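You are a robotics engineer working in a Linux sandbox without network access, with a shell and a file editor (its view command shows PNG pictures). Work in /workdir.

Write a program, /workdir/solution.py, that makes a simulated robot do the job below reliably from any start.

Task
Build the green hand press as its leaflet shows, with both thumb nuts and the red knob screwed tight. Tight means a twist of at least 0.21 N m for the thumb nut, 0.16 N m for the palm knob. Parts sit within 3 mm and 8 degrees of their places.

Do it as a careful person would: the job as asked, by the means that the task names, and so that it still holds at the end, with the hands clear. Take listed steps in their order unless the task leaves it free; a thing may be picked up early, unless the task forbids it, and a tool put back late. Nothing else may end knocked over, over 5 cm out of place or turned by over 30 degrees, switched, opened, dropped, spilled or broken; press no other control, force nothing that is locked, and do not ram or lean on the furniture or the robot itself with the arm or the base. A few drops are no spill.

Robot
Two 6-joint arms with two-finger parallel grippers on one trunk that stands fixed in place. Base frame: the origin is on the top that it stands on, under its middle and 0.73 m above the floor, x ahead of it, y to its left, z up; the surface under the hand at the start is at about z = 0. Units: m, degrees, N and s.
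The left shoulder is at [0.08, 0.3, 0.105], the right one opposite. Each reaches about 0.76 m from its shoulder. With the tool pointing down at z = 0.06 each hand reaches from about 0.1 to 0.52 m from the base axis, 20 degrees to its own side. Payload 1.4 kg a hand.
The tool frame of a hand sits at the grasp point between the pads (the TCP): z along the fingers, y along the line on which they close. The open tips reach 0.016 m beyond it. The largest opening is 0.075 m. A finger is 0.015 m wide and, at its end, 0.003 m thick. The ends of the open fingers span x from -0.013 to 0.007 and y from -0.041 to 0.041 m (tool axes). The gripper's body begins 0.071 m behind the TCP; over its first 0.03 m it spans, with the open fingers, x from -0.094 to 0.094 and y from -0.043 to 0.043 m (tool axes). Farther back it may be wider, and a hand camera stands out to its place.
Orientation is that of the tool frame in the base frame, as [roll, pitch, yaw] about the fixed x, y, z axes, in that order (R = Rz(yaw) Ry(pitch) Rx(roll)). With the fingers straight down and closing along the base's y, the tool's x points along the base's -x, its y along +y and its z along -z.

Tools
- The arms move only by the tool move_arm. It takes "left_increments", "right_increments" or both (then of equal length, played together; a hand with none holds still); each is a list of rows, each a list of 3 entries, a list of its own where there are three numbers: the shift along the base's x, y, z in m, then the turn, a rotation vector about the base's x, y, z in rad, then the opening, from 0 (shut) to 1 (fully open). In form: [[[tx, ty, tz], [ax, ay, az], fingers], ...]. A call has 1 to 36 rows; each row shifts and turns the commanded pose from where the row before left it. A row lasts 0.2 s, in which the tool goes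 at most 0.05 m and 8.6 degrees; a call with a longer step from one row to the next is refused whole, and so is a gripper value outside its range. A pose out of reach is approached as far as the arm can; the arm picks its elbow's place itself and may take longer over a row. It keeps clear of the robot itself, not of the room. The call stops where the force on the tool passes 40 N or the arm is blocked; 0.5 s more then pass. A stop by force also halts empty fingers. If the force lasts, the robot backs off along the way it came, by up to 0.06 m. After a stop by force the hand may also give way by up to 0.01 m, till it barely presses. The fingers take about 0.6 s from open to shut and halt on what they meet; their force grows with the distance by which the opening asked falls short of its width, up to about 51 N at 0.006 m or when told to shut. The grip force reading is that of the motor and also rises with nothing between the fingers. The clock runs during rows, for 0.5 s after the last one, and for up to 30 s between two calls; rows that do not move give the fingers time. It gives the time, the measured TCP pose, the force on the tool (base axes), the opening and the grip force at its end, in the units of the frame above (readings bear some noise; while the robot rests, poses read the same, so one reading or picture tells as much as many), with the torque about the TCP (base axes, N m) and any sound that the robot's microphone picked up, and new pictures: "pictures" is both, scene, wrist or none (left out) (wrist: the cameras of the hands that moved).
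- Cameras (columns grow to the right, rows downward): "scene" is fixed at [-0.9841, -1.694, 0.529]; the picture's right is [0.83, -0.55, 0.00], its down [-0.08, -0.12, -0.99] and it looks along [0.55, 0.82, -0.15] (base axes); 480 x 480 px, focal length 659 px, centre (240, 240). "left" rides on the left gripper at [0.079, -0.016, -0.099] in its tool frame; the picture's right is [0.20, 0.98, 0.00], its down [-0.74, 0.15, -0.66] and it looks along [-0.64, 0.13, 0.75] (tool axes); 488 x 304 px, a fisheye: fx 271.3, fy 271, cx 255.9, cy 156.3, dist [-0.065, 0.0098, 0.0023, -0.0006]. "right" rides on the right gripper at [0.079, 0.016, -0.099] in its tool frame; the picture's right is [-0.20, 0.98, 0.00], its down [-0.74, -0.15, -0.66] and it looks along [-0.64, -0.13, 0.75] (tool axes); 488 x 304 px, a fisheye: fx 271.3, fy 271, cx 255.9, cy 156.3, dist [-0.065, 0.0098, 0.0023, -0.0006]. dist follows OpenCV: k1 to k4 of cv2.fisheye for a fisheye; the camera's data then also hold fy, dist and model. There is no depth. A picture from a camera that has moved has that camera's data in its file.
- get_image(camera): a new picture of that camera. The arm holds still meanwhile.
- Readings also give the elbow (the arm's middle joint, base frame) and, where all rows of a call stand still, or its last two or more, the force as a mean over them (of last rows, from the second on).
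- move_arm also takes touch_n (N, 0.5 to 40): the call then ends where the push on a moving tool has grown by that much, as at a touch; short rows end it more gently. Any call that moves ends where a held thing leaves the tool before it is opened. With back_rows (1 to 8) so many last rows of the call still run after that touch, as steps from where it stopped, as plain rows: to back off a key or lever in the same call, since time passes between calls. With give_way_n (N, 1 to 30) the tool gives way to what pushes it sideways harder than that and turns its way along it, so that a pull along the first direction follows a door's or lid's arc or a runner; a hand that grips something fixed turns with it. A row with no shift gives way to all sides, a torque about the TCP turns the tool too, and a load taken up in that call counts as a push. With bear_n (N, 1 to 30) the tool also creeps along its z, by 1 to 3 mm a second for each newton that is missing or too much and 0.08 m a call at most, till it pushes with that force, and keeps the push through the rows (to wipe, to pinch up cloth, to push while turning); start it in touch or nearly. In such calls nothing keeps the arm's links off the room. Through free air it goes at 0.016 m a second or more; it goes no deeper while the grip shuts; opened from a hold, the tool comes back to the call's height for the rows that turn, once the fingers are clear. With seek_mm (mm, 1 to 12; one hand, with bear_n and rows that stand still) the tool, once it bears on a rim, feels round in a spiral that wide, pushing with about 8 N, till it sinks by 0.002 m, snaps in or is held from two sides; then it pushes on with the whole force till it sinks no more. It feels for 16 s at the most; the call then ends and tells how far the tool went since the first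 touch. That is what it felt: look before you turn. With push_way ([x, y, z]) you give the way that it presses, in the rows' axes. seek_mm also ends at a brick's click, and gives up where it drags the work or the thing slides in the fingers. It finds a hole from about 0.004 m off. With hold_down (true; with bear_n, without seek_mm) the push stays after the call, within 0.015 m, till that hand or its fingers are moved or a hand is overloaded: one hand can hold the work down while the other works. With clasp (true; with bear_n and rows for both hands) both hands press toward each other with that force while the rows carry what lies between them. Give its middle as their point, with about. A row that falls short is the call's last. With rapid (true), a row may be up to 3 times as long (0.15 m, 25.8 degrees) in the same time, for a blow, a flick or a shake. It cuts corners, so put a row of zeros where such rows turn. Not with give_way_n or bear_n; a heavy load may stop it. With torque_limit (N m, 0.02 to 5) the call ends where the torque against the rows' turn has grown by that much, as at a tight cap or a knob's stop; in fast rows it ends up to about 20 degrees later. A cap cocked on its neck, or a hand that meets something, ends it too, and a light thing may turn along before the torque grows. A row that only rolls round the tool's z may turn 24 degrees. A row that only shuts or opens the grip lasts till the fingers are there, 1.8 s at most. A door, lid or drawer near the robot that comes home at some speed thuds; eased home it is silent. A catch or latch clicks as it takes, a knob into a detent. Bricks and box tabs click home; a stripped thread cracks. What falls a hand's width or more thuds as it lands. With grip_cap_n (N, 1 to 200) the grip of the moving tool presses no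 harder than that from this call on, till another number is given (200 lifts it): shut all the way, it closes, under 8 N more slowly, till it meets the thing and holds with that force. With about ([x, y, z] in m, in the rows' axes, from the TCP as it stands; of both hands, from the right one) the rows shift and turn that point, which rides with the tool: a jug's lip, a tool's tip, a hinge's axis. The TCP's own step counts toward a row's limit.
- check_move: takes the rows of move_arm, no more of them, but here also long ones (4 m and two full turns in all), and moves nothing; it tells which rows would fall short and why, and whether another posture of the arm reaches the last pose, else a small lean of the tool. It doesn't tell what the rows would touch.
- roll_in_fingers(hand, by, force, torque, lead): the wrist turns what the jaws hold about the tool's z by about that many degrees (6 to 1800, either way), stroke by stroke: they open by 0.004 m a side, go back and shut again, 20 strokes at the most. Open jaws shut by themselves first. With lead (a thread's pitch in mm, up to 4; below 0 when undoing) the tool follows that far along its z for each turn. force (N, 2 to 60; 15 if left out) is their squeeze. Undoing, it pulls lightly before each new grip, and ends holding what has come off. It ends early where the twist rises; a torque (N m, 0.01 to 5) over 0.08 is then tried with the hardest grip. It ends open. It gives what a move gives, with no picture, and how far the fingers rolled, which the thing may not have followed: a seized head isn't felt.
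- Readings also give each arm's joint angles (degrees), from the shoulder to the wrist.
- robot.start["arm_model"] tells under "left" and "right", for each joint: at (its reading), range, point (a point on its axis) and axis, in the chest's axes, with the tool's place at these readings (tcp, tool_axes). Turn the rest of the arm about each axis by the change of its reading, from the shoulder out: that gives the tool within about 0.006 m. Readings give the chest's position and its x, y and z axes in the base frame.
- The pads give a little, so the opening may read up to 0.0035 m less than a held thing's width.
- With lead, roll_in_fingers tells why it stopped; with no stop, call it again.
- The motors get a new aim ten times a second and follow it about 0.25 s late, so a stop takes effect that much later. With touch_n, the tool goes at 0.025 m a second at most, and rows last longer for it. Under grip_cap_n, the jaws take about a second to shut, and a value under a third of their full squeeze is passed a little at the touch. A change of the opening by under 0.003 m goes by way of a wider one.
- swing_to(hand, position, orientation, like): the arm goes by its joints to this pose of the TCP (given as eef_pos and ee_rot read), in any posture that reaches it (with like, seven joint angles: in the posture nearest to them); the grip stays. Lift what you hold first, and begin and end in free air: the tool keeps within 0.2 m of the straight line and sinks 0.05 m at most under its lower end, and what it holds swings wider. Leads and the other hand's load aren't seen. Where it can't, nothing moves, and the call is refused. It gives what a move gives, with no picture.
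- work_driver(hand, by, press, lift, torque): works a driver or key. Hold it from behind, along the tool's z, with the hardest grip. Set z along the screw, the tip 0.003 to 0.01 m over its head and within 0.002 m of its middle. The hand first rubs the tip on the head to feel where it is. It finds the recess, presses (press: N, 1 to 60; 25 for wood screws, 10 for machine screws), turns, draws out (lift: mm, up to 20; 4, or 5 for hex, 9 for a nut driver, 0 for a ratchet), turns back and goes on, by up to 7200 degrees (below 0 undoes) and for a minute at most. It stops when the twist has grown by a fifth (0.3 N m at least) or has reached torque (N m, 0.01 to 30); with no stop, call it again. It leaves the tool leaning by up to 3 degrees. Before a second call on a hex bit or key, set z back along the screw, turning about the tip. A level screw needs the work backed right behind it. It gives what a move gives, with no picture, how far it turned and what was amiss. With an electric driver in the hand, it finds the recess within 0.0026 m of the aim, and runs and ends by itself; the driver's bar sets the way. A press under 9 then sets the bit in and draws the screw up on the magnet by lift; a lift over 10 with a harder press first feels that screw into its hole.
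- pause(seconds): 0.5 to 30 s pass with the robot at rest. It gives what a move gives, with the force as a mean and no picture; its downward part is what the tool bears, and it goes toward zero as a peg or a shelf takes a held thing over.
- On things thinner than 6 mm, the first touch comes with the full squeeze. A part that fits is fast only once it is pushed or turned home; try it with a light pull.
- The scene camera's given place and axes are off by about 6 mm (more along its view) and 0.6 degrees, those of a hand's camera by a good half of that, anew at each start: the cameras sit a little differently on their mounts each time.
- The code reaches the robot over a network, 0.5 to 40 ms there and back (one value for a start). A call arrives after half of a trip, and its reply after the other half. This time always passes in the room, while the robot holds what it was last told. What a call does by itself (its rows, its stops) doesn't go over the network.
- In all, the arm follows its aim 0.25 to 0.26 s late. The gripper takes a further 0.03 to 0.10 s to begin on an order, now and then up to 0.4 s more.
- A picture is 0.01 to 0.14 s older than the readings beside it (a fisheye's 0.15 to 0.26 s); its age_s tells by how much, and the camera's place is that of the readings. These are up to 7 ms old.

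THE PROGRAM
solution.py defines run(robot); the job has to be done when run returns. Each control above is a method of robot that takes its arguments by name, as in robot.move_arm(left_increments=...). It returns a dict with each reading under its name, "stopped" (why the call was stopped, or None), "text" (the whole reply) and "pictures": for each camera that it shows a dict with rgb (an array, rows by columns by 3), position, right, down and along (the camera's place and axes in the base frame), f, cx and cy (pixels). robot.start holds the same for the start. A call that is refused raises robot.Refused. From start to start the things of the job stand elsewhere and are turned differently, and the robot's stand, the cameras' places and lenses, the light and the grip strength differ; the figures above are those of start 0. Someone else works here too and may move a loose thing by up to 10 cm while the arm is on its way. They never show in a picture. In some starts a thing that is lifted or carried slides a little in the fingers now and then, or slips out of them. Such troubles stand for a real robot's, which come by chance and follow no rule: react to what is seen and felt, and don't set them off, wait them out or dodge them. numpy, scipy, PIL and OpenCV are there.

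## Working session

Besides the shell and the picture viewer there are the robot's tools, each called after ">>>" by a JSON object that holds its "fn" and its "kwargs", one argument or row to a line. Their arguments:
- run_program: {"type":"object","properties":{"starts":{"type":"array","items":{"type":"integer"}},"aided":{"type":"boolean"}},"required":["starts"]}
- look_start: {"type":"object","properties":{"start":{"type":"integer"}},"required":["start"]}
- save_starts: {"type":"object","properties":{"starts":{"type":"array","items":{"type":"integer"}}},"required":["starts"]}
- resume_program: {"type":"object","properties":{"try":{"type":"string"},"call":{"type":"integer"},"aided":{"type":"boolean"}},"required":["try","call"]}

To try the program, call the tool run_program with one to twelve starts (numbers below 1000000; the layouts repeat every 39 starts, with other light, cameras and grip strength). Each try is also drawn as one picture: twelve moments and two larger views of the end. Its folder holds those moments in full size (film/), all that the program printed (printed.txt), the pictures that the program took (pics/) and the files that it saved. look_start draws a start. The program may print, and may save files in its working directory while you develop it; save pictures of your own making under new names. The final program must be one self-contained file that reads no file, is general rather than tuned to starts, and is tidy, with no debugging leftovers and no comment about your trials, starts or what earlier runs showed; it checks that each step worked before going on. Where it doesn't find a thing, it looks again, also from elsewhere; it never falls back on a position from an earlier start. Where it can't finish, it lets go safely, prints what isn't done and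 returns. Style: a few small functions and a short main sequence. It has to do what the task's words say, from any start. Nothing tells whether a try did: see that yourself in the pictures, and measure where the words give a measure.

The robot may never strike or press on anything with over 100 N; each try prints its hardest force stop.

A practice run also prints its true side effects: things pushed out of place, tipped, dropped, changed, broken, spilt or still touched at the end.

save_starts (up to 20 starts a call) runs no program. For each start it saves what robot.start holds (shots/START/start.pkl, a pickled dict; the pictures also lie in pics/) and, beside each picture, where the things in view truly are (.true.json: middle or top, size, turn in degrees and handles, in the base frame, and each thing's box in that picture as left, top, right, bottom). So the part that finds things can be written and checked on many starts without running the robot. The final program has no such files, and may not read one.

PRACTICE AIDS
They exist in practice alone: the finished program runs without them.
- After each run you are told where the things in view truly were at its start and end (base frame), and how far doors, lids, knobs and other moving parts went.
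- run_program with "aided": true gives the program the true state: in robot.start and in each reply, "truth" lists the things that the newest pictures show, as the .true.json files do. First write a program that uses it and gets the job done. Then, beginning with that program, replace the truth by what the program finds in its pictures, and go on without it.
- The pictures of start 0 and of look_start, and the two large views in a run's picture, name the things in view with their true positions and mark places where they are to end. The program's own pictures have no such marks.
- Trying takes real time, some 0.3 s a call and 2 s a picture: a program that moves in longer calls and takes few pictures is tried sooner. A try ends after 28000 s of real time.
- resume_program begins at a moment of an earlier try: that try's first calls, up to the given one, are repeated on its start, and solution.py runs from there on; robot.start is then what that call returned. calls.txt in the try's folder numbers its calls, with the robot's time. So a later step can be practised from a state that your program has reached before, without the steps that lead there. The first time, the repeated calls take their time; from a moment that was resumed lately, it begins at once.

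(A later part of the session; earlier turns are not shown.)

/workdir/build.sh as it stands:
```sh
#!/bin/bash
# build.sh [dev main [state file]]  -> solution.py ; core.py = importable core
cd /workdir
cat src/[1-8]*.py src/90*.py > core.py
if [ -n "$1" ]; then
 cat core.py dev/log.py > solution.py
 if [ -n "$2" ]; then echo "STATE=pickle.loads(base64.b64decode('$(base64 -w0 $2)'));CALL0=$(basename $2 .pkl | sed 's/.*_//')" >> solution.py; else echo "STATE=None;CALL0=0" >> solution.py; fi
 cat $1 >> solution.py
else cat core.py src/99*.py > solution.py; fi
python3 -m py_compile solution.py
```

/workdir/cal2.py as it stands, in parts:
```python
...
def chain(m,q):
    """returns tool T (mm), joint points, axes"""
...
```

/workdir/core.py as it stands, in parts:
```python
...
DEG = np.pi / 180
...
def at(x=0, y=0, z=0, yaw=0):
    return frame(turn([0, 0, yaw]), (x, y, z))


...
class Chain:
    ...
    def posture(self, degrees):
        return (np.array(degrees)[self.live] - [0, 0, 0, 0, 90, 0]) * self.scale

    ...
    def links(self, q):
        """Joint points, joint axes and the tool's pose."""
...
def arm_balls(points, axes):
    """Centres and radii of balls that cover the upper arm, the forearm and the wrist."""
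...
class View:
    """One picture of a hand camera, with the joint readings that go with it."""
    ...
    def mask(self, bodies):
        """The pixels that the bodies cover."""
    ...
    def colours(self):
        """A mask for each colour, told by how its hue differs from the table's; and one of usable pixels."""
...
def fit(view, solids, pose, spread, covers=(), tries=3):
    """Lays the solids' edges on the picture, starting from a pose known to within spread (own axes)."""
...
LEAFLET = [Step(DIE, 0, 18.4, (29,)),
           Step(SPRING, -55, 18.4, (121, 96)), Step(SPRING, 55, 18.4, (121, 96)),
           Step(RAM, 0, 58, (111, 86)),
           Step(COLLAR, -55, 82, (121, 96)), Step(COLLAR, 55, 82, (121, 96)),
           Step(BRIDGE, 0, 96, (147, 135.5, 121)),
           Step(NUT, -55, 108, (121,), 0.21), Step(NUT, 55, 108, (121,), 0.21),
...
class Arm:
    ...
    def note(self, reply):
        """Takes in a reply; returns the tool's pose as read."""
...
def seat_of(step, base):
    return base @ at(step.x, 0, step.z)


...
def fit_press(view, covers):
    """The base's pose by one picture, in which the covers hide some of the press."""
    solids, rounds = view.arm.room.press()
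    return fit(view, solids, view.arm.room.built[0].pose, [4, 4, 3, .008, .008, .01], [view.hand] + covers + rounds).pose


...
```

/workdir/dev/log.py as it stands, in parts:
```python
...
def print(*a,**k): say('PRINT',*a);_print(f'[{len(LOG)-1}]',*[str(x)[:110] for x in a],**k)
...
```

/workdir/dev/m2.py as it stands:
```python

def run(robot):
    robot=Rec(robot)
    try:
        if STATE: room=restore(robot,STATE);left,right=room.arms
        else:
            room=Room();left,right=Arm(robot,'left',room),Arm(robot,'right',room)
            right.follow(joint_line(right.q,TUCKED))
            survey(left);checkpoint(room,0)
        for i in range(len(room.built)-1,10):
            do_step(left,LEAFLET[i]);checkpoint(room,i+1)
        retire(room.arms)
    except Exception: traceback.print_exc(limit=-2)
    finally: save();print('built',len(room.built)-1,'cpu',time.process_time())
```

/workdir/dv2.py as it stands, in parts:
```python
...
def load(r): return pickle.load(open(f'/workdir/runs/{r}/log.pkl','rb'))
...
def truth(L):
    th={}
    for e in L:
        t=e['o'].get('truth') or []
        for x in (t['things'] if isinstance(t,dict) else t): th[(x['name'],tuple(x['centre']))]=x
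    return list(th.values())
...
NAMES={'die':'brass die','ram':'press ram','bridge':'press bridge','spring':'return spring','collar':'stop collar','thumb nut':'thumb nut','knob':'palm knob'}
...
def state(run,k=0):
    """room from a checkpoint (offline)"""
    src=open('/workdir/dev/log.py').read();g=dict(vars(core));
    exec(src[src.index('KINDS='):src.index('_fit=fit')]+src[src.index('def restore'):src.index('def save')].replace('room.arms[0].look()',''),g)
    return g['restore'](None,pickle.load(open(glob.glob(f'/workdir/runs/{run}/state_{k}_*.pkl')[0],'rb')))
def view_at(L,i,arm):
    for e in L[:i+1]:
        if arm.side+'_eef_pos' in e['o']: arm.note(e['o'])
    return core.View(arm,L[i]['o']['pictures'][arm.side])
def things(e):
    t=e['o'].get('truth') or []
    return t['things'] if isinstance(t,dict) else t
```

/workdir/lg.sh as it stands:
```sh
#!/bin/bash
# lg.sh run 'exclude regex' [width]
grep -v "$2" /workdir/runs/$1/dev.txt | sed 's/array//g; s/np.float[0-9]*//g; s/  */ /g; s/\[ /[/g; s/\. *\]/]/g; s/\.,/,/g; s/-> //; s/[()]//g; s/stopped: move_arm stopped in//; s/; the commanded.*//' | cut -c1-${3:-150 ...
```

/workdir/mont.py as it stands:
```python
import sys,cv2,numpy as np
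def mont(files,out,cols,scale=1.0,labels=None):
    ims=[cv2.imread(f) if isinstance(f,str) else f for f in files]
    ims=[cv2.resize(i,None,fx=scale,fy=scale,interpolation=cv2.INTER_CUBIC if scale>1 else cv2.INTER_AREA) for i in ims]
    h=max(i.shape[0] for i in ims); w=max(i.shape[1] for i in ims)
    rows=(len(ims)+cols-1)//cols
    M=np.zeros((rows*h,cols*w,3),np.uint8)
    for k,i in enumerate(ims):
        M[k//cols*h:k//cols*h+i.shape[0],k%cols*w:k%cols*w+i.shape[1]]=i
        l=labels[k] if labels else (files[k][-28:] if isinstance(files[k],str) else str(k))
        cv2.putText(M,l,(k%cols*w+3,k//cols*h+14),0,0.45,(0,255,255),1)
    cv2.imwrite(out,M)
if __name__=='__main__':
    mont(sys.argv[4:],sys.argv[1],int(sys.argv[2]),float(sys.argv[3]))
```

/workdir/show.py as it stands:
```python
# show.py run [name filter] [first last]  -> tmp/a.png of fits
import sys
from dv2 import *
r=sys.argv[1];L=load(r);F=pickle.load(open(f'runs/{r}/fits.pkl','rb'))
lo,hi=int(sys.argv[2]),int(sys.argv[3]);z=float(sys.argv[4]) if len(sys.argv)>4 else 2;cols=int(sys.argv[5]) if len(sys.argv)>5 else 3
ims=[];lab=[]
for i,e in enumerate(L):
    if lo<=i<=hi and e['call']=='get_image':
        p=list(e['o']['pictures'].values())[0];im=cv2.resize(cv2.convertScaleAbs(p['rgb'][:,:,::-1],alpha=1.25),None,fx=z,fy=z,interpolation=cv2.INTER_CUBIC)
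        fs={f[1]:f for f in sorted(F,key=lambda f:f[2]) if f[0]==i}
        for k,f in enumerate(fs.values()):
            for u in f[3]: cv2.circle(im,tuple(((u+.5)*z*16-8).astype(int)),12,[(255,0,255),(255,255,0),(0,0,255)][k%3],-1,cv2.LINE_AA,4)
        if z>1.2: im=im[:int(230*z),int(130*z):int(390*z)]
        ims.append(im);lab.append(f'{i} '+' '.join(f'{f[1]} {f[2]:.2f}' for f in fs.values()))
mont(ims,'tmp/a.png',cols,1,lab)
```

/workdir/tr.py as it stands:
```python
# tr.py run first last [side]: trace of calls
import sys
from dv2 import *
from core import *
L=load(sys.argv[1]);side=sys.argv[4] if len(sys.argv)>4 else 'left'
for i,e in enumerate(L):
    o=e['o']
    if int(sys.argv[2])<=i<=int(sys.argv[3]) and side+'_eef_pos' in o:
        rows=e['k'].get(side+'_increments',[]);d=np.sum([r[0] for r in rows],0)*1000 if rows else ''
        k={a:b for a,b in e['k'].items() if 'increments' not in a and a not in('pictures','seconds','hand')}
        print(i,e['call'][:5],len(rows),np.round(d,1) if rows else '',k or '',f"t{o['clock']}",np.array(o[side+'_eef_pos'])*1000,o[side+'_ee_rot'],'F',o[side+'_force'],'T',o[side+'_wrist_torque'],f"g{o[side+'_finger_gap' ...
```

```bash
cd /workdir; export OMP_NUM_THREADS=1; python3 tr.py 034_start40 355 376; python3 - <<'E'
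from dv2 import *
L=load('034_start40')
for i in (366,367,368,369,370,371,372,373):
    o=L[i]['o']; print(i,L[i]['call'],o.get('left_joint angles'),o.get('left_elbow'), (o.get('text') or '')[:0])
print(L[367]['o']['text'][:900])
E
python3 show.py 034_start40 356 360 1 2
```

```text
355 pause 0   t652.0 [145.2 457.3 112.3] [170.4, 3.2, 149.7] F [0.1, 0.6, 1.3] T [-0.05, -0.02, -0.01] g36.3/0.0 
358 move_ 3 [ -0.5  -0.6 -50. ]  t653.5 [142.1 456.4  61. ] [170.6, 3.1, 149.7] F [0.6, 0.6, 1.5] T [-0.02, 0.02, 0.02] g36.3/0.1 
359 pause 0   t654.6 [142.5 457.   60.9] [170.4, 3.2, 149.7] F [0.1, -0.3, 0.8] T [0.0, -0.01, 0.04] g36.3/0.1 
361 move_ 4 [ -3.9   1.4 -16.5]  t656.4 [138.6 457.2  44. ] [170.3, 3.0, 149.7] F [0.3, -0.4, 1.5] T [-0.02, 0.01, 0.0] g36.3/0.0 
362 move_ 13 [-0.1 -0.1 -5. ]  t659.5 [139.2 458.5  40.1] [170.3, 3.0, 149.4] F [0.7, -0.1, 1.4] T [0.0, -0.01, 0.0] g36.3/0.0 
363 move_ 5 [ -0.2  -0.2 -17.9]  t661.1 [137.  455.7  20.5] [170.8, 2.9, 149.4] F [0.1, -1.7, 6.3] T [-0.13, 0.07, 0.03] g36.3/0.1 
364 move_ 2 [ 1.9  1.7 -1. ]  t662.1 [137.  456.2  19.9] [171.5, 2.8, 149.4] F [0.5, -3.4, 12.0] T [-0.24, 0.18, 0.04] g36.5/0.3 
365 move_ 2 [0. 0. 0.] {'grip_cap_n': 200} t663.2 [137.7 456.9  19.3] [171.3, 2.8, 149.6] F [-0.4, -1.5, 6.7] T [-0.08, 0.07, 0.01] g22.4/51.1 
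366 move_ 6 [-1.5 -1.2 42.9]  t665.1 [140.9 460.3  61.6] [170.0, 3.0, 149.5] F [-0.5, -0.7, -1.4] T [0.03, -0.01, 0.02] g22.4/51.5 
367 move_ 3 [ 1.6  2.7 60.3]  t666.3 [140.4 460.1  90. ] [170.6, 2.8, 149.7] F [0.3, -0.2, -0.3] T [0.0, 0.02, 0.01] g22.4/51.4 stopped in row 3 (left hand): the arm was blocked; the comma
368 move_ 0   t667.3 [141.6 461.5  90.2] [170.1, 2.8, 149.6] F [-0.2, 0.9, 0.3] T [-0.01, 0.01, -0.01] g22.4/50.4 
369 move_ 2 [ 0.3  0.3 30. ]  t668.4 [142.3 461.5  97.3] [170.3, 2.8, 149.5] F [0.2, 0.3, 1.1] T [0.0, 0.01, 0.01] g22.4/51.2 stopped in row 2 (left hand): the arm was blocked; the comma
370 move_ 0   t669.4 [142.8 462.1  97.5] [169.9, 2.8, 149.5] F [1.1, 1.5, 0.3] T [0.01, 0.0, 0.01] g22.4/50.8 
371 move_ 2 [ 0.2  0.2 20. ]  t670.5 [144.2 463.2 115.8] [169.7, 2.8, 149.5] F [-1.0, -0.4, -0.9] T [0.02, 0.03, 0.0] g22.4/50.9 
372 move_ 2 [4.5 5.  4.7]  t672.8 [145.3 464.1 119.7] [169.2, 3.0, 149.4] F [-0.8, -0.5, -0.6] T [-0.02, 0.05, 0.01] g22.4/51.4 
373 move_ 20 [  53.2 -522.9   38.1]  t675.4 [338.  274.3 173.2] [175.3, 8.4, 138.9] F [1.2, 0.0, 0.4] T [-0.03, 0.02, 0.01] g0.0/35.6 stopped in row 11 (left hand): the held thing left the tool;
374 move_ 2 [0. 0. 0.]  t676.5 [338.4 275.3 172.5] [175.0, 8.5, 138.0] F [1.2, -0.1, 0.2] T [0.01, -0.01, 0.03] g35.9/0.0 
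375 move_ 0   t677.5 [338.3 275.4 172.5] [175.0, 8.5, 138.0] F [2.0, 0.1, 0.6] T [0.01, -0.02, 0.01] g35.9/0.1 
376 move_ 7 [ 0.5  1.  20. ] {'touch_n': 15} t679.5 [341.3 276.6 193.2] [174.4, 9.1, 137.2] F [-1.3, 0.3, -1.7] T [0.01, -0.01, 0.01] g35.9/0.1 
366 move_arm [-50.4, -29.7, 0.0, 141.2, 58.2, 88.7, -80.5] [-0.0112, 0.2149, 0.334] 
367 move_arm [-50.4, -29.8, 0.0, 134.7, 65.3, 88.8, -80.4] [-0.0112, 0.2139, 0.3339] 
368 move_arm [-50.4, -29.8, 0.0, 134.7, 64.8, 88.8, -80.4] [-0.0112, 0.2139, 0.3339] 
369 move_arm [-50.2, -29.5, 0.0, 133.0, 66.5, 88.9, -80.3] [-0.0099, 0.2151, 0.3351] 
370 move_arm [-50.2, -29.8, 0.0, 133.1, 66.2, 88.8, -80.4] [-0.0111, 0.215, 0.334] 
371 move_arm [-50.1, -29.4, 0.0, 128.8, 70.0, 88.9, -80.3] [-0.0099, 0.2158, 0.3349] 
372 move_arm [-50.0, -29.5, 0.0, 128.0, 70.3, 88.9, -80.3] [-0.0107, 0.216, 0.3348] 
373 move_arm [9.7, 1.7, 0.0, 91.2, 77.5, 89.7, -31.0] [0.0871, 0.2949, 0.369] 
clock: 666.3
left_eef_pos: [0.1404, 0.4601, 0.09]
left_ee_rot: [170.6, 2.8, 149.7]
left_force: [0.3, -0.2, -0.3]
left_wrist_torque: [0.0, 0.02, 0.01]
left_finger_gap: 0.0224
left_finger_force: 51.4
left_joint angles: [-50.4, -29.8, 0.0, 134.7, 65.3, 88.8, -80.4]
left_elbow: [-0.0112, 0.2139, 0.3339]
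right_eef_pos: [0.272, -0.3026, 0.232]
right_ee_rot: [-179.9, 34.7, 179.9]
right_force: [0.0, 0.2, -0.4]
right_wrist_torque: [0.02, -0.02, -0.02]
right_finger_gap: 0.0314
right_finger_force: 0.1
right_joint angles: [-0.9, -29.6, 0.0, 104.9, 70.0, 89.7, -0.6]
right_elbow: [-0.0502, -0.298, 0.3351]
left joints allow a turn about the tool's z of: [30.0, -220.0]
the left forearm leant on something, up to 16 N
chest position: [-0.0001, -0.0001, 0.1051]
chest axes: [[1.0, 0.0, 0.0], [0.0, 1.0, 0.0], [0.0, 0.0, 1.0]]
stops so far: 1
stopped in row 3 (left hand): the arm was blocked; the commanded po
```

View /workdir/runs/034_start40/film.png

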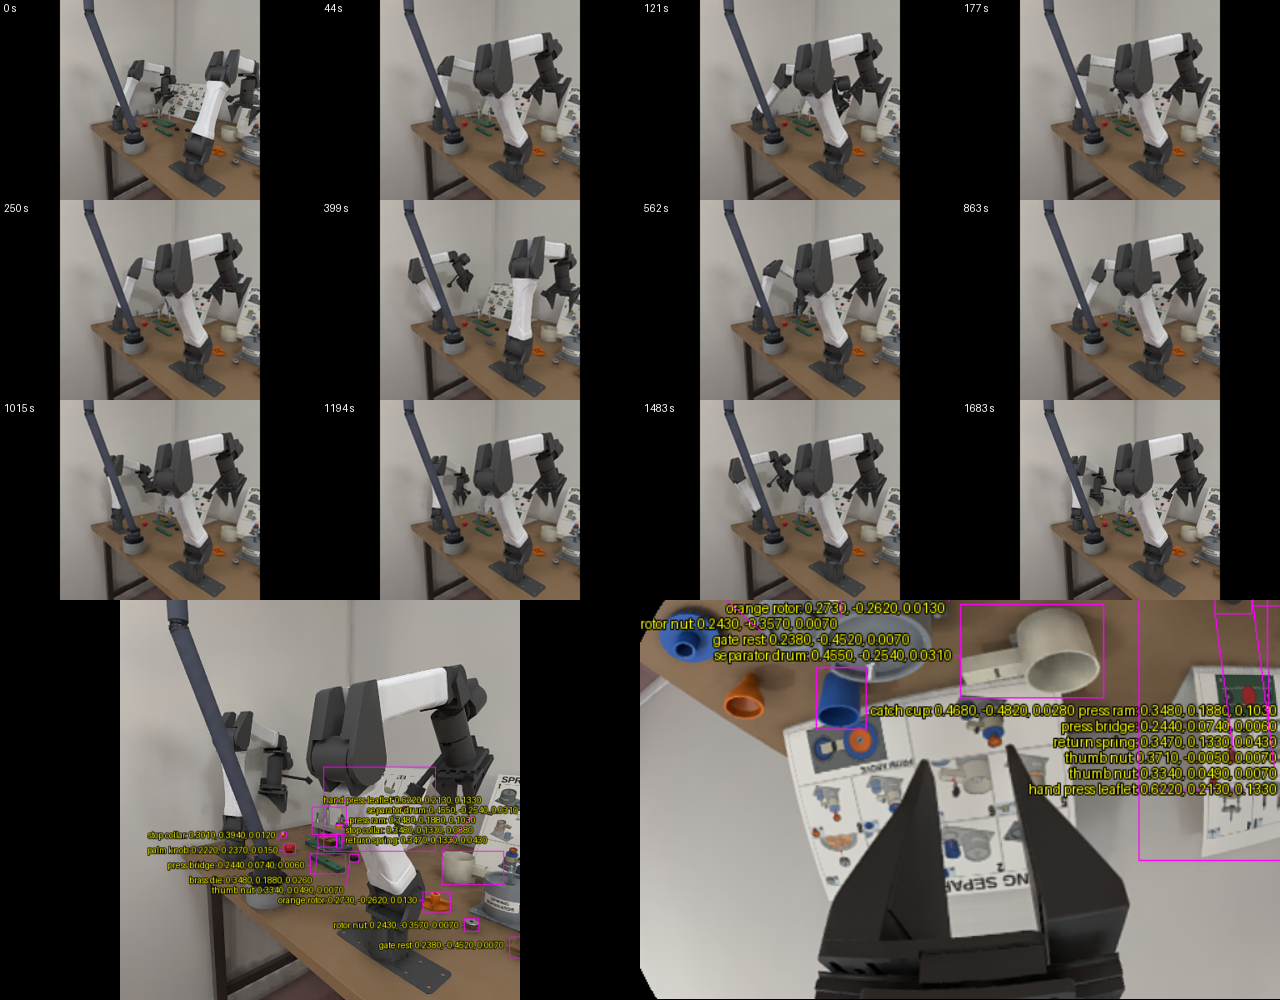

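```bash
cd /workdir; export OMP_NUM_THREADS=1; ./build.sh dev/m2.py; python3 - <<'E'
from dv2 import *
from core import *
import re
L=load('034_start40')
room=state('034_start40',4);arm=room.arms[0]
print('wall',room.wall,[ (t['name'],t['centre']) for t in truth(L) if 'drum' in t['name']][:2])
for i in (355,358,359,361,363,365,366,367,368,369,370,371,372):
    arm.note(L[i]['o']);p,a,t=arm.chain.links(arm.q);c,r=arm_balls(p,a)
    m=re.search(r'.*leant.*',L[i]['o']['text'])
    print(i,arm.q/DEG,'tool',t[:3,3],'wall room',(room.wall-c[:,1]-r)[-4:],'z',c[-2:,2],m and m.group(0))
print(c[-3:],p)
import glob
for f in sorted(glob.glob('runs/03*/log.pkl')+glob.glob('runs/02[5-9]*/log.pkl')):
    L=pickle.load(open(f,'rb'))
    for i,e in enumerate(L):
        m=re.search(r'.*leant.*',e['o'].get('text') or '')
        if m: print(f,i,m.group(0),e['o'].get('left_joint angles'),e['o'].get('left_eef_pos'))
E
```

```text
wall 497.5 [('separator drum', [0.455, -0.254, 0.031])]
355 [ 48.84 -29.63 129.6   70.    -1.29 -78.76] tool [139.39 449.01 114.75] wall room [142.69 106.14  61.59   8.66] z [354.61 292.71] None
358 [ 49.44 -29.62 141.25  58.56  -1.34 -79.36] tool [136.79 448.6   63.44] wall room [138.96 103.91  60.87   7.65] z [303.36 241.18] None
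359 [ 49.54 -29.66 141.31  58.33  -1.41 -79.44] tool [137.17 449.17  63.31] wall room [139.03 103.93  60.84   7.37] z [303.18 241.26] None
361 [ 50.48 -29.55 145.2   54.29  -1.37 -80.41] tool [133.43 449.4   46.41] wall room [138.22 103.62  61.01   6.76] z [286.02 224.15] None
363 [ 50.62 -27.81 149.83  48.44  -1.42 -80.86] tool [132.1  448.22  23.03] wall room [133.98 101.22  60.47   6.54] z [262.8 200.3] None
365 [ 50.65 -26.65 149.48  48.14  -1.38 -80.73] tool [132.84 449.45  21.93] wall room [130.6   98.1   57.59   4.07] z [261.97 198.85] None
366 [ 50.53 -29.69 141.26  58.09  -1.36 -80.64] tool [135.52 452.25  63.99] wall room [138.68 103.05  59.42   4.88] z [303.48 241.97] None
367 [ 50.49 -29.7  134.72  65.25  -1.22 -80.46] tool [134.8  451.76  92.46] wall room [140.1  103.26  58.43   4.44] z [332.24 269.97] the left forearm leant on something, up to 16 N
368 [ 50.41 -29.77 134.79  64.76  -1.14 -80.46] tool [135.97 453.13  92.64] wall room [140.34 103.55  58.76   4.43] z [332.08 270.41] None
369 [ 50.26 -29.49 133.    66.46  -1.17 -80.41] tool [136.61 453.09  99.76] wall room [140.08 103.16  58.24   4.19] z [339.35 277.45] the left forearm leant on something, up to 15 N
370 [ 50.19 -29.7  133.13  66.15  -1.09 -80.34] tool [137.1  453.68  99.93] wall room [140.79 103.89  59.     4.68] z [339.24 277.82] None
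371 [ 50.01 -29.3  128.81  69.87  -1.02 -80.16] tool [138.32 454.59 118.26] wall room [141.44 104.21  58.97   4.62] z [357.41 296.23] the left forearm leant on something, up to 10 N
372 [ 50.05 -29.42 128.04  70.24  -1.16 -80.25] tool [139.35 455.41 122.1 ] wall room [142.3  104.97  59.64   4.84] z [361.01 300.49] the left forearm leant on something, up to 4 N
[[120.04 356.53 366.81]
 [151.32 393.86 361.01]
 [197.16 448.66 300.49]] [[ 65.13 290.98  63.62]
 [ 77.99 306.3  104.52]
 [ -9.5  201.91 330.72]
 [151.32 393.86 361.01]
 [185.85 435.16 296.78]
 [164.76 411.88 254.06]]
runs/026_start20/log.pkl 69 the left forearm leant on something, up to 15 N [31.6, -38.6, 0.0, 132.9, 76.8, 71.2, -62.8] [0.1553, 0.2223, 0.1085]
runs/026_start20/log.pkl 72 the left forearm leant on something, up to 26 N [31.7, -39.3, 0.0, 142.5, 69.5, 71.0, -62.5] [0.1492, 0.2244, 0.067]
runs/026_start20/log.pkl 73 the left forearm leant on something, up to 21 N [31.9, -38.5, 0.0, 131.1, 78.5, 70.9, -62.2] [0.1532, 0.2212, 0.1164]
runs/026_start20/log.pkl 74 the left forearm leant on something, up to 12 N [31.2, -30.6, 0.0, 105.9, 69.4, 88.5, -62.6] [0.275, 0.2105, 0.2442]
runs/026_start20/log.pkl 96 the left forearm leant on something, up to 67 N [33.0, -38.5, 0.0, 146.3, 63.7, 70.3, -61.7] [0.1523, 0.2167, 0.05]
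runs/026_start20/log.pkl 97 the left forearm leant on something, up to 6 N [33.0, -38.6, 0.0, 146.7, 63.8, 70.2, -62.2] [0.1504, 0.2181, 0.0479]
runs/026_start20/log.pkl 98 the left forearm leant on something, up to 70 N [33.3, -38.7, 0.0, 146.5, 63.7, 72.0, -58.8] [0.1516, 0.2209, 0.0487]
runs/026_start20/log.pkl 99 the left forearm leant on something, up to 35 N [32.8, -37.9, 0.0, 132.9, 76.4, 71.5, -59.5] [0.153, 0.2199, 0.1072]
runs/026_start20/log.pkl 100 the left forearm leant on something, up to 9 N [33.5, -30.0, 0.0, 105.3, 70.4, 89.5, -58.8] [0.2688, 0.2049, 0.2423]
runs/026_start20/log.pkl 136 the left forearm leant on something, up to 62 N [32.2, -38.3, 0.0, 132.5, 76.7, 74.7, -59.0] [0.1587, 0.229, 0.1093]
runs/026_start20/log.pkl 137 the left forearm leant on something, up to 19 N [31.8, -30.0, 0.0, 104.8, 70.8, 89.1, -58.9] [0.2706, 0.2106, 0.2439]
runs/026_start20/log.pkl 160 the left forearm leant on something, up to 47 N [33.1, -38.5, 0.0, 146.6, 63.5, 71.2, -58.6] [0.1506, 0.2192, 0.0483]
runs/026_start20/log.pkl 161 the left forearm leant on something, up to 65 N [33.3, -38.7, 0.0, 151.5, 58.6, 72.0, -56.5] [0.1479, 0.2224, 0.0271]
runs/026_start20/log.pkl 162 the left forearm leant on something, up to 20 N [33.2, -38.7, 0.0, 151.5, 58.8, 71.9, -56.7] [0.1477, 0.2227, 0.0272]
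runs/026_start5/log.pkl 69 the left forearm leant on something, up to 71 N [63.4, -27.8, 0.0, 104.3, 70.4, 91.4, 87.8] [0.1372, 0.0576, 0.2509]
runs/026_start5/log.pkl 70 the left forearm leant on something, up to 55 N [65.2, -25.9, 0.0, 103.8, 69.9, 91.6, 88.4] [0.133, 0.0482, 0.2471]
runs/026_start5/log.pkl 71 the left forearm leant on something, up to 51 N [65.2, -27.7, 0.0, 104.3, 70.0, 91.2, 89.2] [0.1299, 0.0521, 0.2524]
runs/032_start71/log.pkl 59 the left forearm leant on something, up to 10 N [-42.3, 16.4, 0.0, 99.5, 76.6, 118.9, -43.8] [0.1844, 0.5579, 0.1119]
runs/032_start71/log.pkl 60 the left forearm leant on something, up to 5 N [-42.3, 16.4, 0.0, 99.5, 76.6, 118.9, -44.0] [0.1843, 0.5582, 0.1121]
runs/032_start71/log.pkl 62 the left forearm leant on something, up to 8 N [-42.8, 18.9, 0.0, 108.0, 65.6, 119.1, -44.3] [0.1798, 0.5574, 0.0631]
runs/034_start40/log.pkl 367 the left forearm leant on something, up to 16 N [-50.4, -29.8, 0.0, 134.7, 65.3, 88.8, -80.4] [0.1404, 0.4601, 0.09]
runs/034_start40/log.pkl 369 the left forearm leant on something, up to 15 N [-50.2, -29.5, 0.0, 133.0, 66.5, 88.9, -80.3] [0.1423, 0.4615, 0.0973]
runs/034_start40/log.pkl 371 the left forearm leant on something, up to 10 N [-50.1, -29.4, 0.0, 128.8, 70.0, 88.9, -80.3] [0.1442, 0.4632, 0.1158]
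runs/034_start40/log.pkl 372 the left forearm leant on something, up to 4 N [-50.0, -29.5, 0.0, 128.0, 70.3, 88.9, -80.3] [0.1453, 0.4641, 0.1197]
runs/034_start40/log.pkl 373 the left forearm leant on something, up to 4 N [9.7, 1.7, 0.0, 91.2, 77.5, 89.7, -31.0] [0.338, 0.2743, 0.1732]
```

```bash
cd /workdir; export OMP_NUM_THREADS=1; cat > tmp/wr.py <<'E'
import sys;sys.path.insert(0,'/workdir')
from dv2 import *
from core import *
import re,glob
for d in sorted(glob.glob('runs/03*')+glob.glob('runs/02[7-9]*')):
    r=d[5:]
    try: L=load(r);room=state(r,0)
    except Exception as ex: continue
    arm=room.arms[0];dr=[t['centre'] for t in truth(L) if 'drum' in t['name']]
    if not dr: continue
    W=dr[0][1]*1000+754;rows=[]
    for i,e in enumerate(L):
        if 'left_eef_pos' not in e['o'] or e['call']!='move_arm' or i<45: continue
        q=arm.chain.posture(e['o']['left_joint angles']);p,a,t=arm.chain.links(q);c,rr=arm_balls(p,a)
        g=(W-c[:,1]-rr);m=re.search(r'.*leant.*',e['o']['text'])
        if g.min()<14 or m: rows.append((g.min(),i,g.argmin(),c[g.argmin()],q/DEG,m and m.group(0)[-6:]))
    if rows:
        print(r,'W',W,'est',room.wall,len(rows))
        for x in sorted(rows,key=lambda x:x[0])[:4]+[x for x in rows if x[-1]][:4]: print('   %.1f'%x[0],*x[1:])
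E
python3 tmp/wr.py
```

```text
032_start71 W 600.0 est 602.5 18
   3.0 62 10 [339.3  552.96 181.74] [ 42.8  18.9 108.   65.6  29.1 -44.3] to 8 N
   4.1 59 10 [343.04 551.94 231.43] [ 42.3  16.4  99.5  76.6  28.9 -43.8] o 10 N
   11.7 191 10 [321.71 544.28 260.35] [ 43.7   9.  103.1  73.2   0.7  -2.1] None
   12.3 188 10 [323.84 543.74 279.48] [43.4  9.  98.7 77.8  0.8 -2.1] None
   4.1 59 10 [343.04 551.94 231.43] [ 42.3  16.4  99.5  76.6  28.9 -43.8] o 10 N
   3.0 62 10 [339.3  552.96 181.74] [ 42.8  18.9 108.   65.6  29.1 -44.3] to 8 N
034_start40 W 500.0 est 497.5 15
   6.7 365 10 [194.64 449.26 199.15] [ 50.7 -26.8 149.5  48.2  -1.4 -80.8] None
   6.9 369 10 [196.84 449.12 277.46] [ 50.2 -29.5 133.   66.5  -1.1 -80.3] o 15 N
   7.0 368 10 [195.83 449.02 270.95] [ 50.4 -29.8 134.7  64.8  -1.2 -80.4] None
   7.2 364 10 [194.23 448.76 199.73] [ 50.7 -27.  149.4  48.7  -1.4 -80.9] None
   7.4 367 10 [195.48 448.61 270.34] [ 50.4 -29.8 134.7  65.3  -1.2 -80.4] o 16 N
   6.9 369 10 [196.84 449.12 277.46] [ 50.2 -29.5 133.   66.5  -1.1 -80.3] o 15 N
   7.3 371 10 [196.96 448.7  296.44] [ 50.1 -29.4 128.8  70.   -1.1 -80.3] o 10 N
   7.7 372 10 [197.1  448.31 300.88] [ 50.  -29.5 128.   70.3  -1.1 -80.3] to 4 N
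```

```bash
cd /workdir; ls runs/034_start40/film; python3 - <<'E'
import cv2,glob
from dv2 import *
L=load('034_start40')
im=L[0]['o']['pictures']['scene']['rgb'][:,:,::-1]
fs=sorted(glob.glob('runs/034_start40/film/*'))
ims=[cv2.resize(im[100:380,0:280],None,fx=2.5,fy=2.5,interpolation=cv2.INTER_CUBIC)]
b=cv2.imread(fs[6]);print(fs[6],b.shape)
ims.append(cv2.resize(b[100:380,0:280],None,fx=2.5,fy=2.5,interpolation=cv2.INTER_CUBIC))
cv2.imwrite('tmp/a.png',np.hstack(ims))
E
```

```text
00_0s.png
01_44s.png
02_121s.png
03_177s.png
04_250s.png
05_399s.png
06_562s.png
07_863s.png
08_1015s.png
09_1194s.png
10_1483s.png
11_1683s.png
runs/034_start40/film/06_562s.png (400, 640, 3)
```

View /workdir/tmp/a.png

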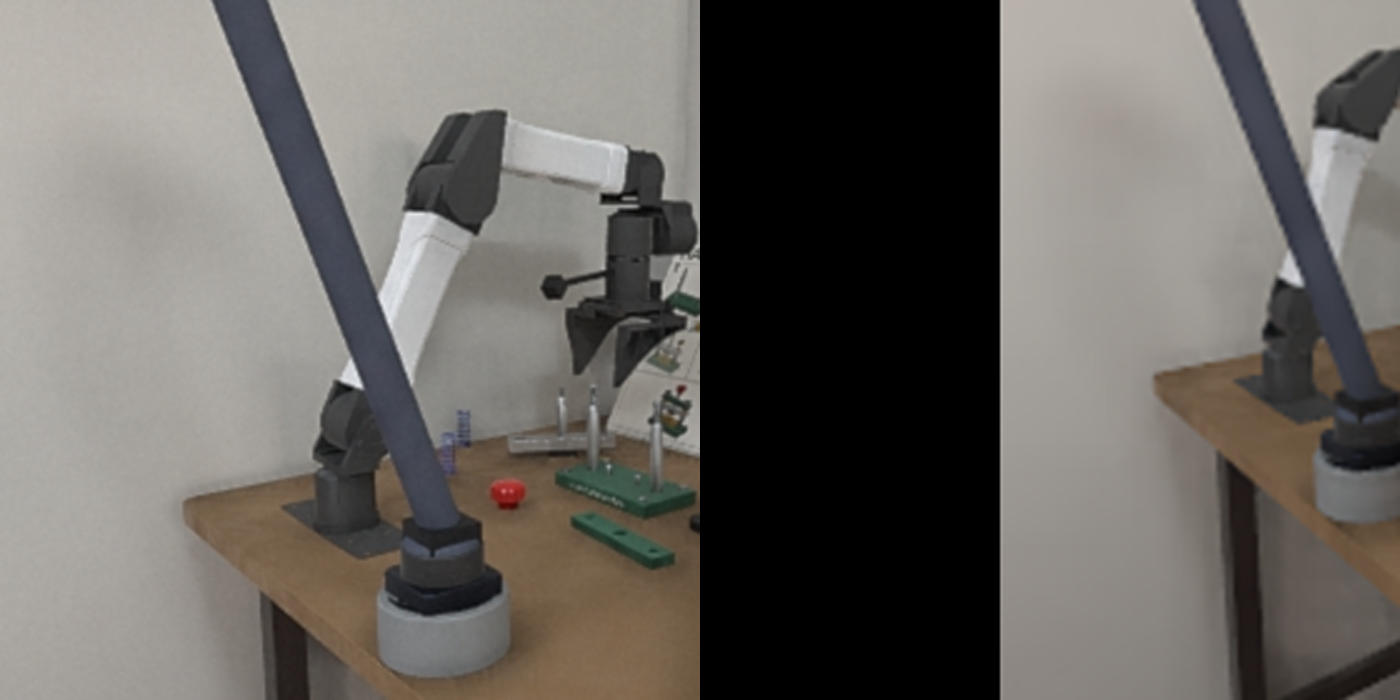

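```bash
cd /workdir; export OMP_NUM_THREADS=1; cat > tmp/sl.py <<'E'
import sys;sys.path.insert(0,'/workdir')
from dv2 import *
import re,glob
n=0
for f in sorted(glob.glob('runs/0[1-9]*/log.pkl')):
    L=pickle.load(open(f,'rb'))
    picks=[i for i,e in enumerate(L) if e['k'].get('grip_cap_n')==200]
    if len(picks)>3:n+=1
    for i,e in enumerate(L):
        if 'left the tool' in (e['o'].get('stopped') or ''):
            g=L[i-1]['o'].get('left_finger_gap')
            later=[x for e2 in L[i+1:i+60] for x in things(e2) if x.get('tilt',0)>20 and x['name'] in NAMES.values()]
            print(f[5:-8],i,e['o']['left_eef_pos'],'gap before',g,'now',e['o']['left_finger_gap'],e['o']['stopped'][:20],{(x['name'],x['tilt'],tuple(x['centre'])) for x in later})
print(n)
E
python3 tmp/sl.py; grep -c "slipped" runs/03*/dev.txt | grep -v ':0'
```

```text
012_start0 72 [0.2401, 0.3925, 0.1422] gap before 0.0 now 0.0 stopped in row 2 (le set()
025_start3 241 [0.3744, 0.1934, 0.1554] gap before 0.0386 now 0.0 stopped in row 14 (l set()
026_start13 113 [0.3706, 0.3105, 0.096] gap before 0.0 now 0.0 stopped in row 2 (le set()
026_start5 67 [0.2573, -0.0699, 0.0695] gap before 0.0 now 0.0 stopped in row 2 (le set()
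030_start13 274 [0.2579, 0.111, 0.164] gap before 0.0224 now 0.0 stopped in row 19 (l {('stop collar', 180, (0.289, 0.067, 0.006))}
030_start20 230 [0.2025, -0.0108, 0.1995] gap before 0.0176 now 0.0 stopped in row 29 (l {('return spring', 90, (0.264, -0.027, 0.009))}
031_start20 95 [0.2139, -0.0715, 0.0589] gap before 0.0356 now 0.0 stopped in row 6 (le set()
031_start4 500 [0.4457, 0.275, 0.1175] gap before 0.0267 now 0.0 stopped in row 1 (le set()
034_start40 373 [0.338, 0.2743, 0.1732] gap before 0.0224 now 0.0 stopped in row 11 (l {('return spring', 180, (0.348, 0.243, 0.043)), ('stop collar', 90, (0.301, 0.394, 0.012))}
034_start75 75 [0.3498, 0.1958, 0.0609] gap before None now 0.0 stopped in row 12 (l set()
20
runs/030_start13/dev.txt:1
runs/030_start20/dev.txt:1
runs/031_start20/dev.txt:1
runs/031_start4/dev.txt:1
runs/031_start5/dev.txt:1
runs/034_start40/dev.txt:2
runs/034_start75/dev.txt:2
```

```bash
cd /workdir; for x in "41 212 232" "80 217 232" "60 240 266"; do set -- $x; echo == $1; ./lg.sh 034_start$1 'settle\|choose_grip\|fit base' 170 | awk -F'[][]' -v lo=$2 -v hi=$3 '$2>=lo && $2<=hi' | uniq | tail -22; done
```

```text
== 41
[213] fit spring q0.96 n24 moved [-0.1 -0.06 -0.11 -0. 0. 0]
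[213] fit spring q0.96 n24 moved [0.11 -0. 0.57 -0.08 0.48 -0]
[213] sight [-0.06 -0.01 86.22 -0.16 -0.08 0] F [1.8 0.4 0.9] true [348, 193, 111], -22.0, 0 t366.5 in hand [-7.56 -0.03 44.81 180. -5.5 0] gap 17.4
[213] pass_gate spring 96
[214] lower to 15 [0.42 0.06 17.26 0.05 -0.06 -0.03] F [0.2 0.5 3.6] true [347, 193, 43], -22.0, 0 t371.4
[214] let_go 371.4
[218] fit spring q0.00 n0 moved [0. 0. -0. -0. 0. -0]
[218] on_press spring False true [347, 193, 43], -22.0, 0 t377.1
[218] PRINT the spring is not seen at its home
[218] take_stock spring 377.1
[218] retire 377.1
[224] fit spring q1.00 n11 moved [-0.35 0.45 -1.02 -0.1 -0.07 0]
[224] on_press spring [345.97 194.08 17.15] true [347, 193, 43], -22.0, 0 t385.6
[226] fit spring q1.00 n12 moved [-0.43 0.44 -0.4 -0.07 -0.06 0]
[226] on_press spring [345.92 194.23 17.18] true [347, 193, 43], -22.0, 0 t387.2
[231] fit ram q0.62 n196 moved [-1.85 1.73 0.93 -0.06 0.03 -0.17]
[231] fit ram q0.41 n138 moved [0.36 -1.76 0.03 -0.16 -0. -3.53]
[231] fit ram q0.62 n196 moved [-2.79 3.26 0.93 -0.05 0.03 -0.19]
[231] locate [388.59 391.78 0.93 -0.05 0.03 24.81] true [390, 389, 45], -154.0, 0
== 80
[218] fit spring q0.89 n28 moved [0.17 -0.01 0.18 -0. -0. 0]
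[218] fit spring q0.89 n28 moved [0.13 -0.03 0.03 -0.03 -0.12 0]
[218] sight [0.42 0.5 87.1 -0.08 -0.09 -0.04] F [1.1 -0.6 -0.6] true [347, 193, 112], -25.0, 0 t395.1 in hand [-5.88 -0.08 48.71 180. -4.98 0] gap 17.5
[218] pass_gate spring 96
[219] lower to 15 [0.09 0.43 17.32 0.11 0.25 -0.03] F [-0.3 -0.4 2.9] true [347, 193, 43], -25.0, 1 t400.1
[219] let_go 400.1
[223] fit spring q0.00 n0 moved [0. -0. 0. 0. 0. 0]
[223] on_press spring False true [347, 193, 43], -25.0, 0 t405.9
[223] PRINT the spring is not seen at its home
[223] take_stock spring 405.9
[223] retire 405.9
[229] fit spring q0.93 n15 moved [-0.61 0.53 -0.34 -0.09 -0.09 0]
[229] on_press spring [346.54 194.55 17.84] true [347, 193, 43], -25.0, 0 t414.5
[231] fit spring q0.84 n17 moved [-0.42 0.57 -0.54 -0.11 -0.1 0]
[231] on_press spring [346.56 194.54 17.76] true [347, 193, 43], -25.0, 0 t415.9
== 60
[241] fit ram q0.74 n133 moved [0.02 0.11 -0.4 0.12 -0.1 -0.05]
[241] fit ram q0.74 n133 moved [0.08 0.11 -0.52 0.13 -0.23 -0.05]
[241] sight [0.18 0.6 75.66 0.77 0.18 -0.02] F [1.3 -0.6 -2.7] true [350, 187, 118], 90.0, 3 t425.6 in hand [-2.75 0.56 45.52 177.99 0.16 -0.13] gap 11.5
[241] pass_gate ram 86
[242] lower to 55 [0.68 0.12 60.56 -0.26 -0.03 -0.07] F [-1.5 0.6 8.6] true [349, 188, 103], 90.0, 2 t428.5
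[242] let_go 428.5
[246] fit ram q0.81 n181 moved [0.79 0.93 4.25 0.01 -0.02 0.07]
[246] on_press ram False true [348, 188, 103], 90.0, 0 t434.3
[246] PRINT the ram is not seen at its home
[246] take_stock ram 434.3
[246] retire 434.3
[252] fit ram q0.78 n181 moved [-1.22 0.12 3.76 0.18 0.1 0.02]
[252] on_press ram [349.57 186.91 59.23] true [348, 188, 103], 90.0, 0 t447.4
[254] fit ram q0.78 n181 moved [-1.25 0.12 3.69 0.15 0.1 -0.03]
[254] on_press ram [349.62 187.03 59.37] true [348, 188, 103], 90.0, 0 t448.8
[260] fit collar q0.14 n64 moved [3.3 -1.24 -0.09 -0. -0.01 -0]
[260] PRINT the collar is not where it was seen
[260] take_stock collar 464.5
[260] retire 464.5
```

```bash
cd /workdir; export OMP_NUM_THREADS=1; cat > op1.py <<'E'
# collects on_press cases (positive, and negative: same picture without the part) -> tmp/op.pkl
from dv2 import *
from core import *
import re,glob,sys
C=[]
for d in sorted(glob.glob('runs/03[0124]*')):
    r=d[5:];txt=open(d+'/dev.txt').read()
    L=load(r);cks=sorted((int(f.split('_')[-1][:-4]),int(f.split('_')[-2])) for f in glob.glob(d+'/state_*'))
    for m in re.finditer(r'\[(\d+)\]  -> on_press (die|spring|ram|collar|bridge|thumb nut|knob) (False|\[)',txt):
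        i=int(m.group(1));K=max(k for c,k in cks if c<i)
        if K>9: continue
        nxt=next(j for j in range(i,0,-1) if L[j]['call']=='get_image')
        step=LEAFLET[K];room=state(r,K);arm=room.arms[0];v=view_at(L,nxt,arm)
        seat=seat_of(step,room.built[0].pose)[:3,3]
        tt=[np.array(x['centre'])*1000-seat for x in things(L[nxt]) if x['name']==NAMES[step.kind.name]]
        tt=min(tt,key=norm) if tt else None
        C.append(dict(run=r,i=nxt,K=K,was=m.group(3)!='False',true=tt,e=L[nxt],gap=arm.gap))
    print(r,len(C),flush=True)
pickle.dump(C,open('tmp/op.pkl','wb'))
E
python3 op1.py | tail -1
cat > op2.py <<'E'
from dv2 import *
from core import *
import sys
C=pickle.load(open('tmp/op.pkl','rb'));rooms={}
def getview(c,K=None):
    K=c['K'] if K is None else K
    room=state(c['run'],K);arm=room.arms[0];arm.gap=c['gap']
    return View(arm,c['e']['o']['pictures']['left'])
def stats(view,step,play):
    kind, built = step.kind, [part.body for part in view.arm.room.built]
    home = seat_of(step, fit_press(view, [(kind.solids, seat_of(step, built[0][1]) @ at(z=play / 2))]))
    spread = [1, 1, 4, .01, .01, .001 if kind.round else .01]
    found = max((fit(view, kind.solids, home @ at(z=z), spread, [view.hand] + built) for z in range(0, play, 4)),key=lambda f: f.quality)
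    shown = (view.mask([(kind.solids[:1], found.pose)]) > 0) & (view.mask([view.hand]) == 0)
    return found.quality,found.size,view.colours[kind.colour][shown].sum() / (shown.sum() + 1),shown.sum(),*(found.pose-home)[:3,3]
H=dict(die=8,spring=25,ram=44.5,collar=6,bridge=6,knob=14.5);H['thumb nut']=7
if __name__=='__main__':
    R={}
    for c in C:
        step=LEAFLET[c['K']];t=c['true'];dz=None if t is None else t[2]-H[step.kind.name]
        lab='?' if t is None else 'home' if norm(t[:2])<5 and abs(dz)<2.5 else 'on' if norm(t[:2])<5 else 'no'
        s=stats(getview(c),step,13 if lab=='on' else 4)
        R.setdefault((step.kind.name,lab),[]).append((s,c['run'],c['i'],dz))
        if c['K']<9 and lab=='home':
            n=LEAFLET[c['K']+1]
            try: R.setdefault((n.kind.name,'next'),[]).append((stats(getview(c,c['K']+1),n,13 if n.twist else 4),c['run'],c['i'],0))
            except IndexError: pass
    pickle.dump(R,open('tmp/op2.pkl','wb'))
    for k in sorted(R):
        a=np.array([x[0] for x in R[k]]);print(k,len(a),'min',a.min(0),'med',np.median(a,0),'max',a.max(0))
E
time python3 op2.py
```

```text
Still running in the background as job /tmp/bash_jobs.1000/7502455230d3 (pid 8987).
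```

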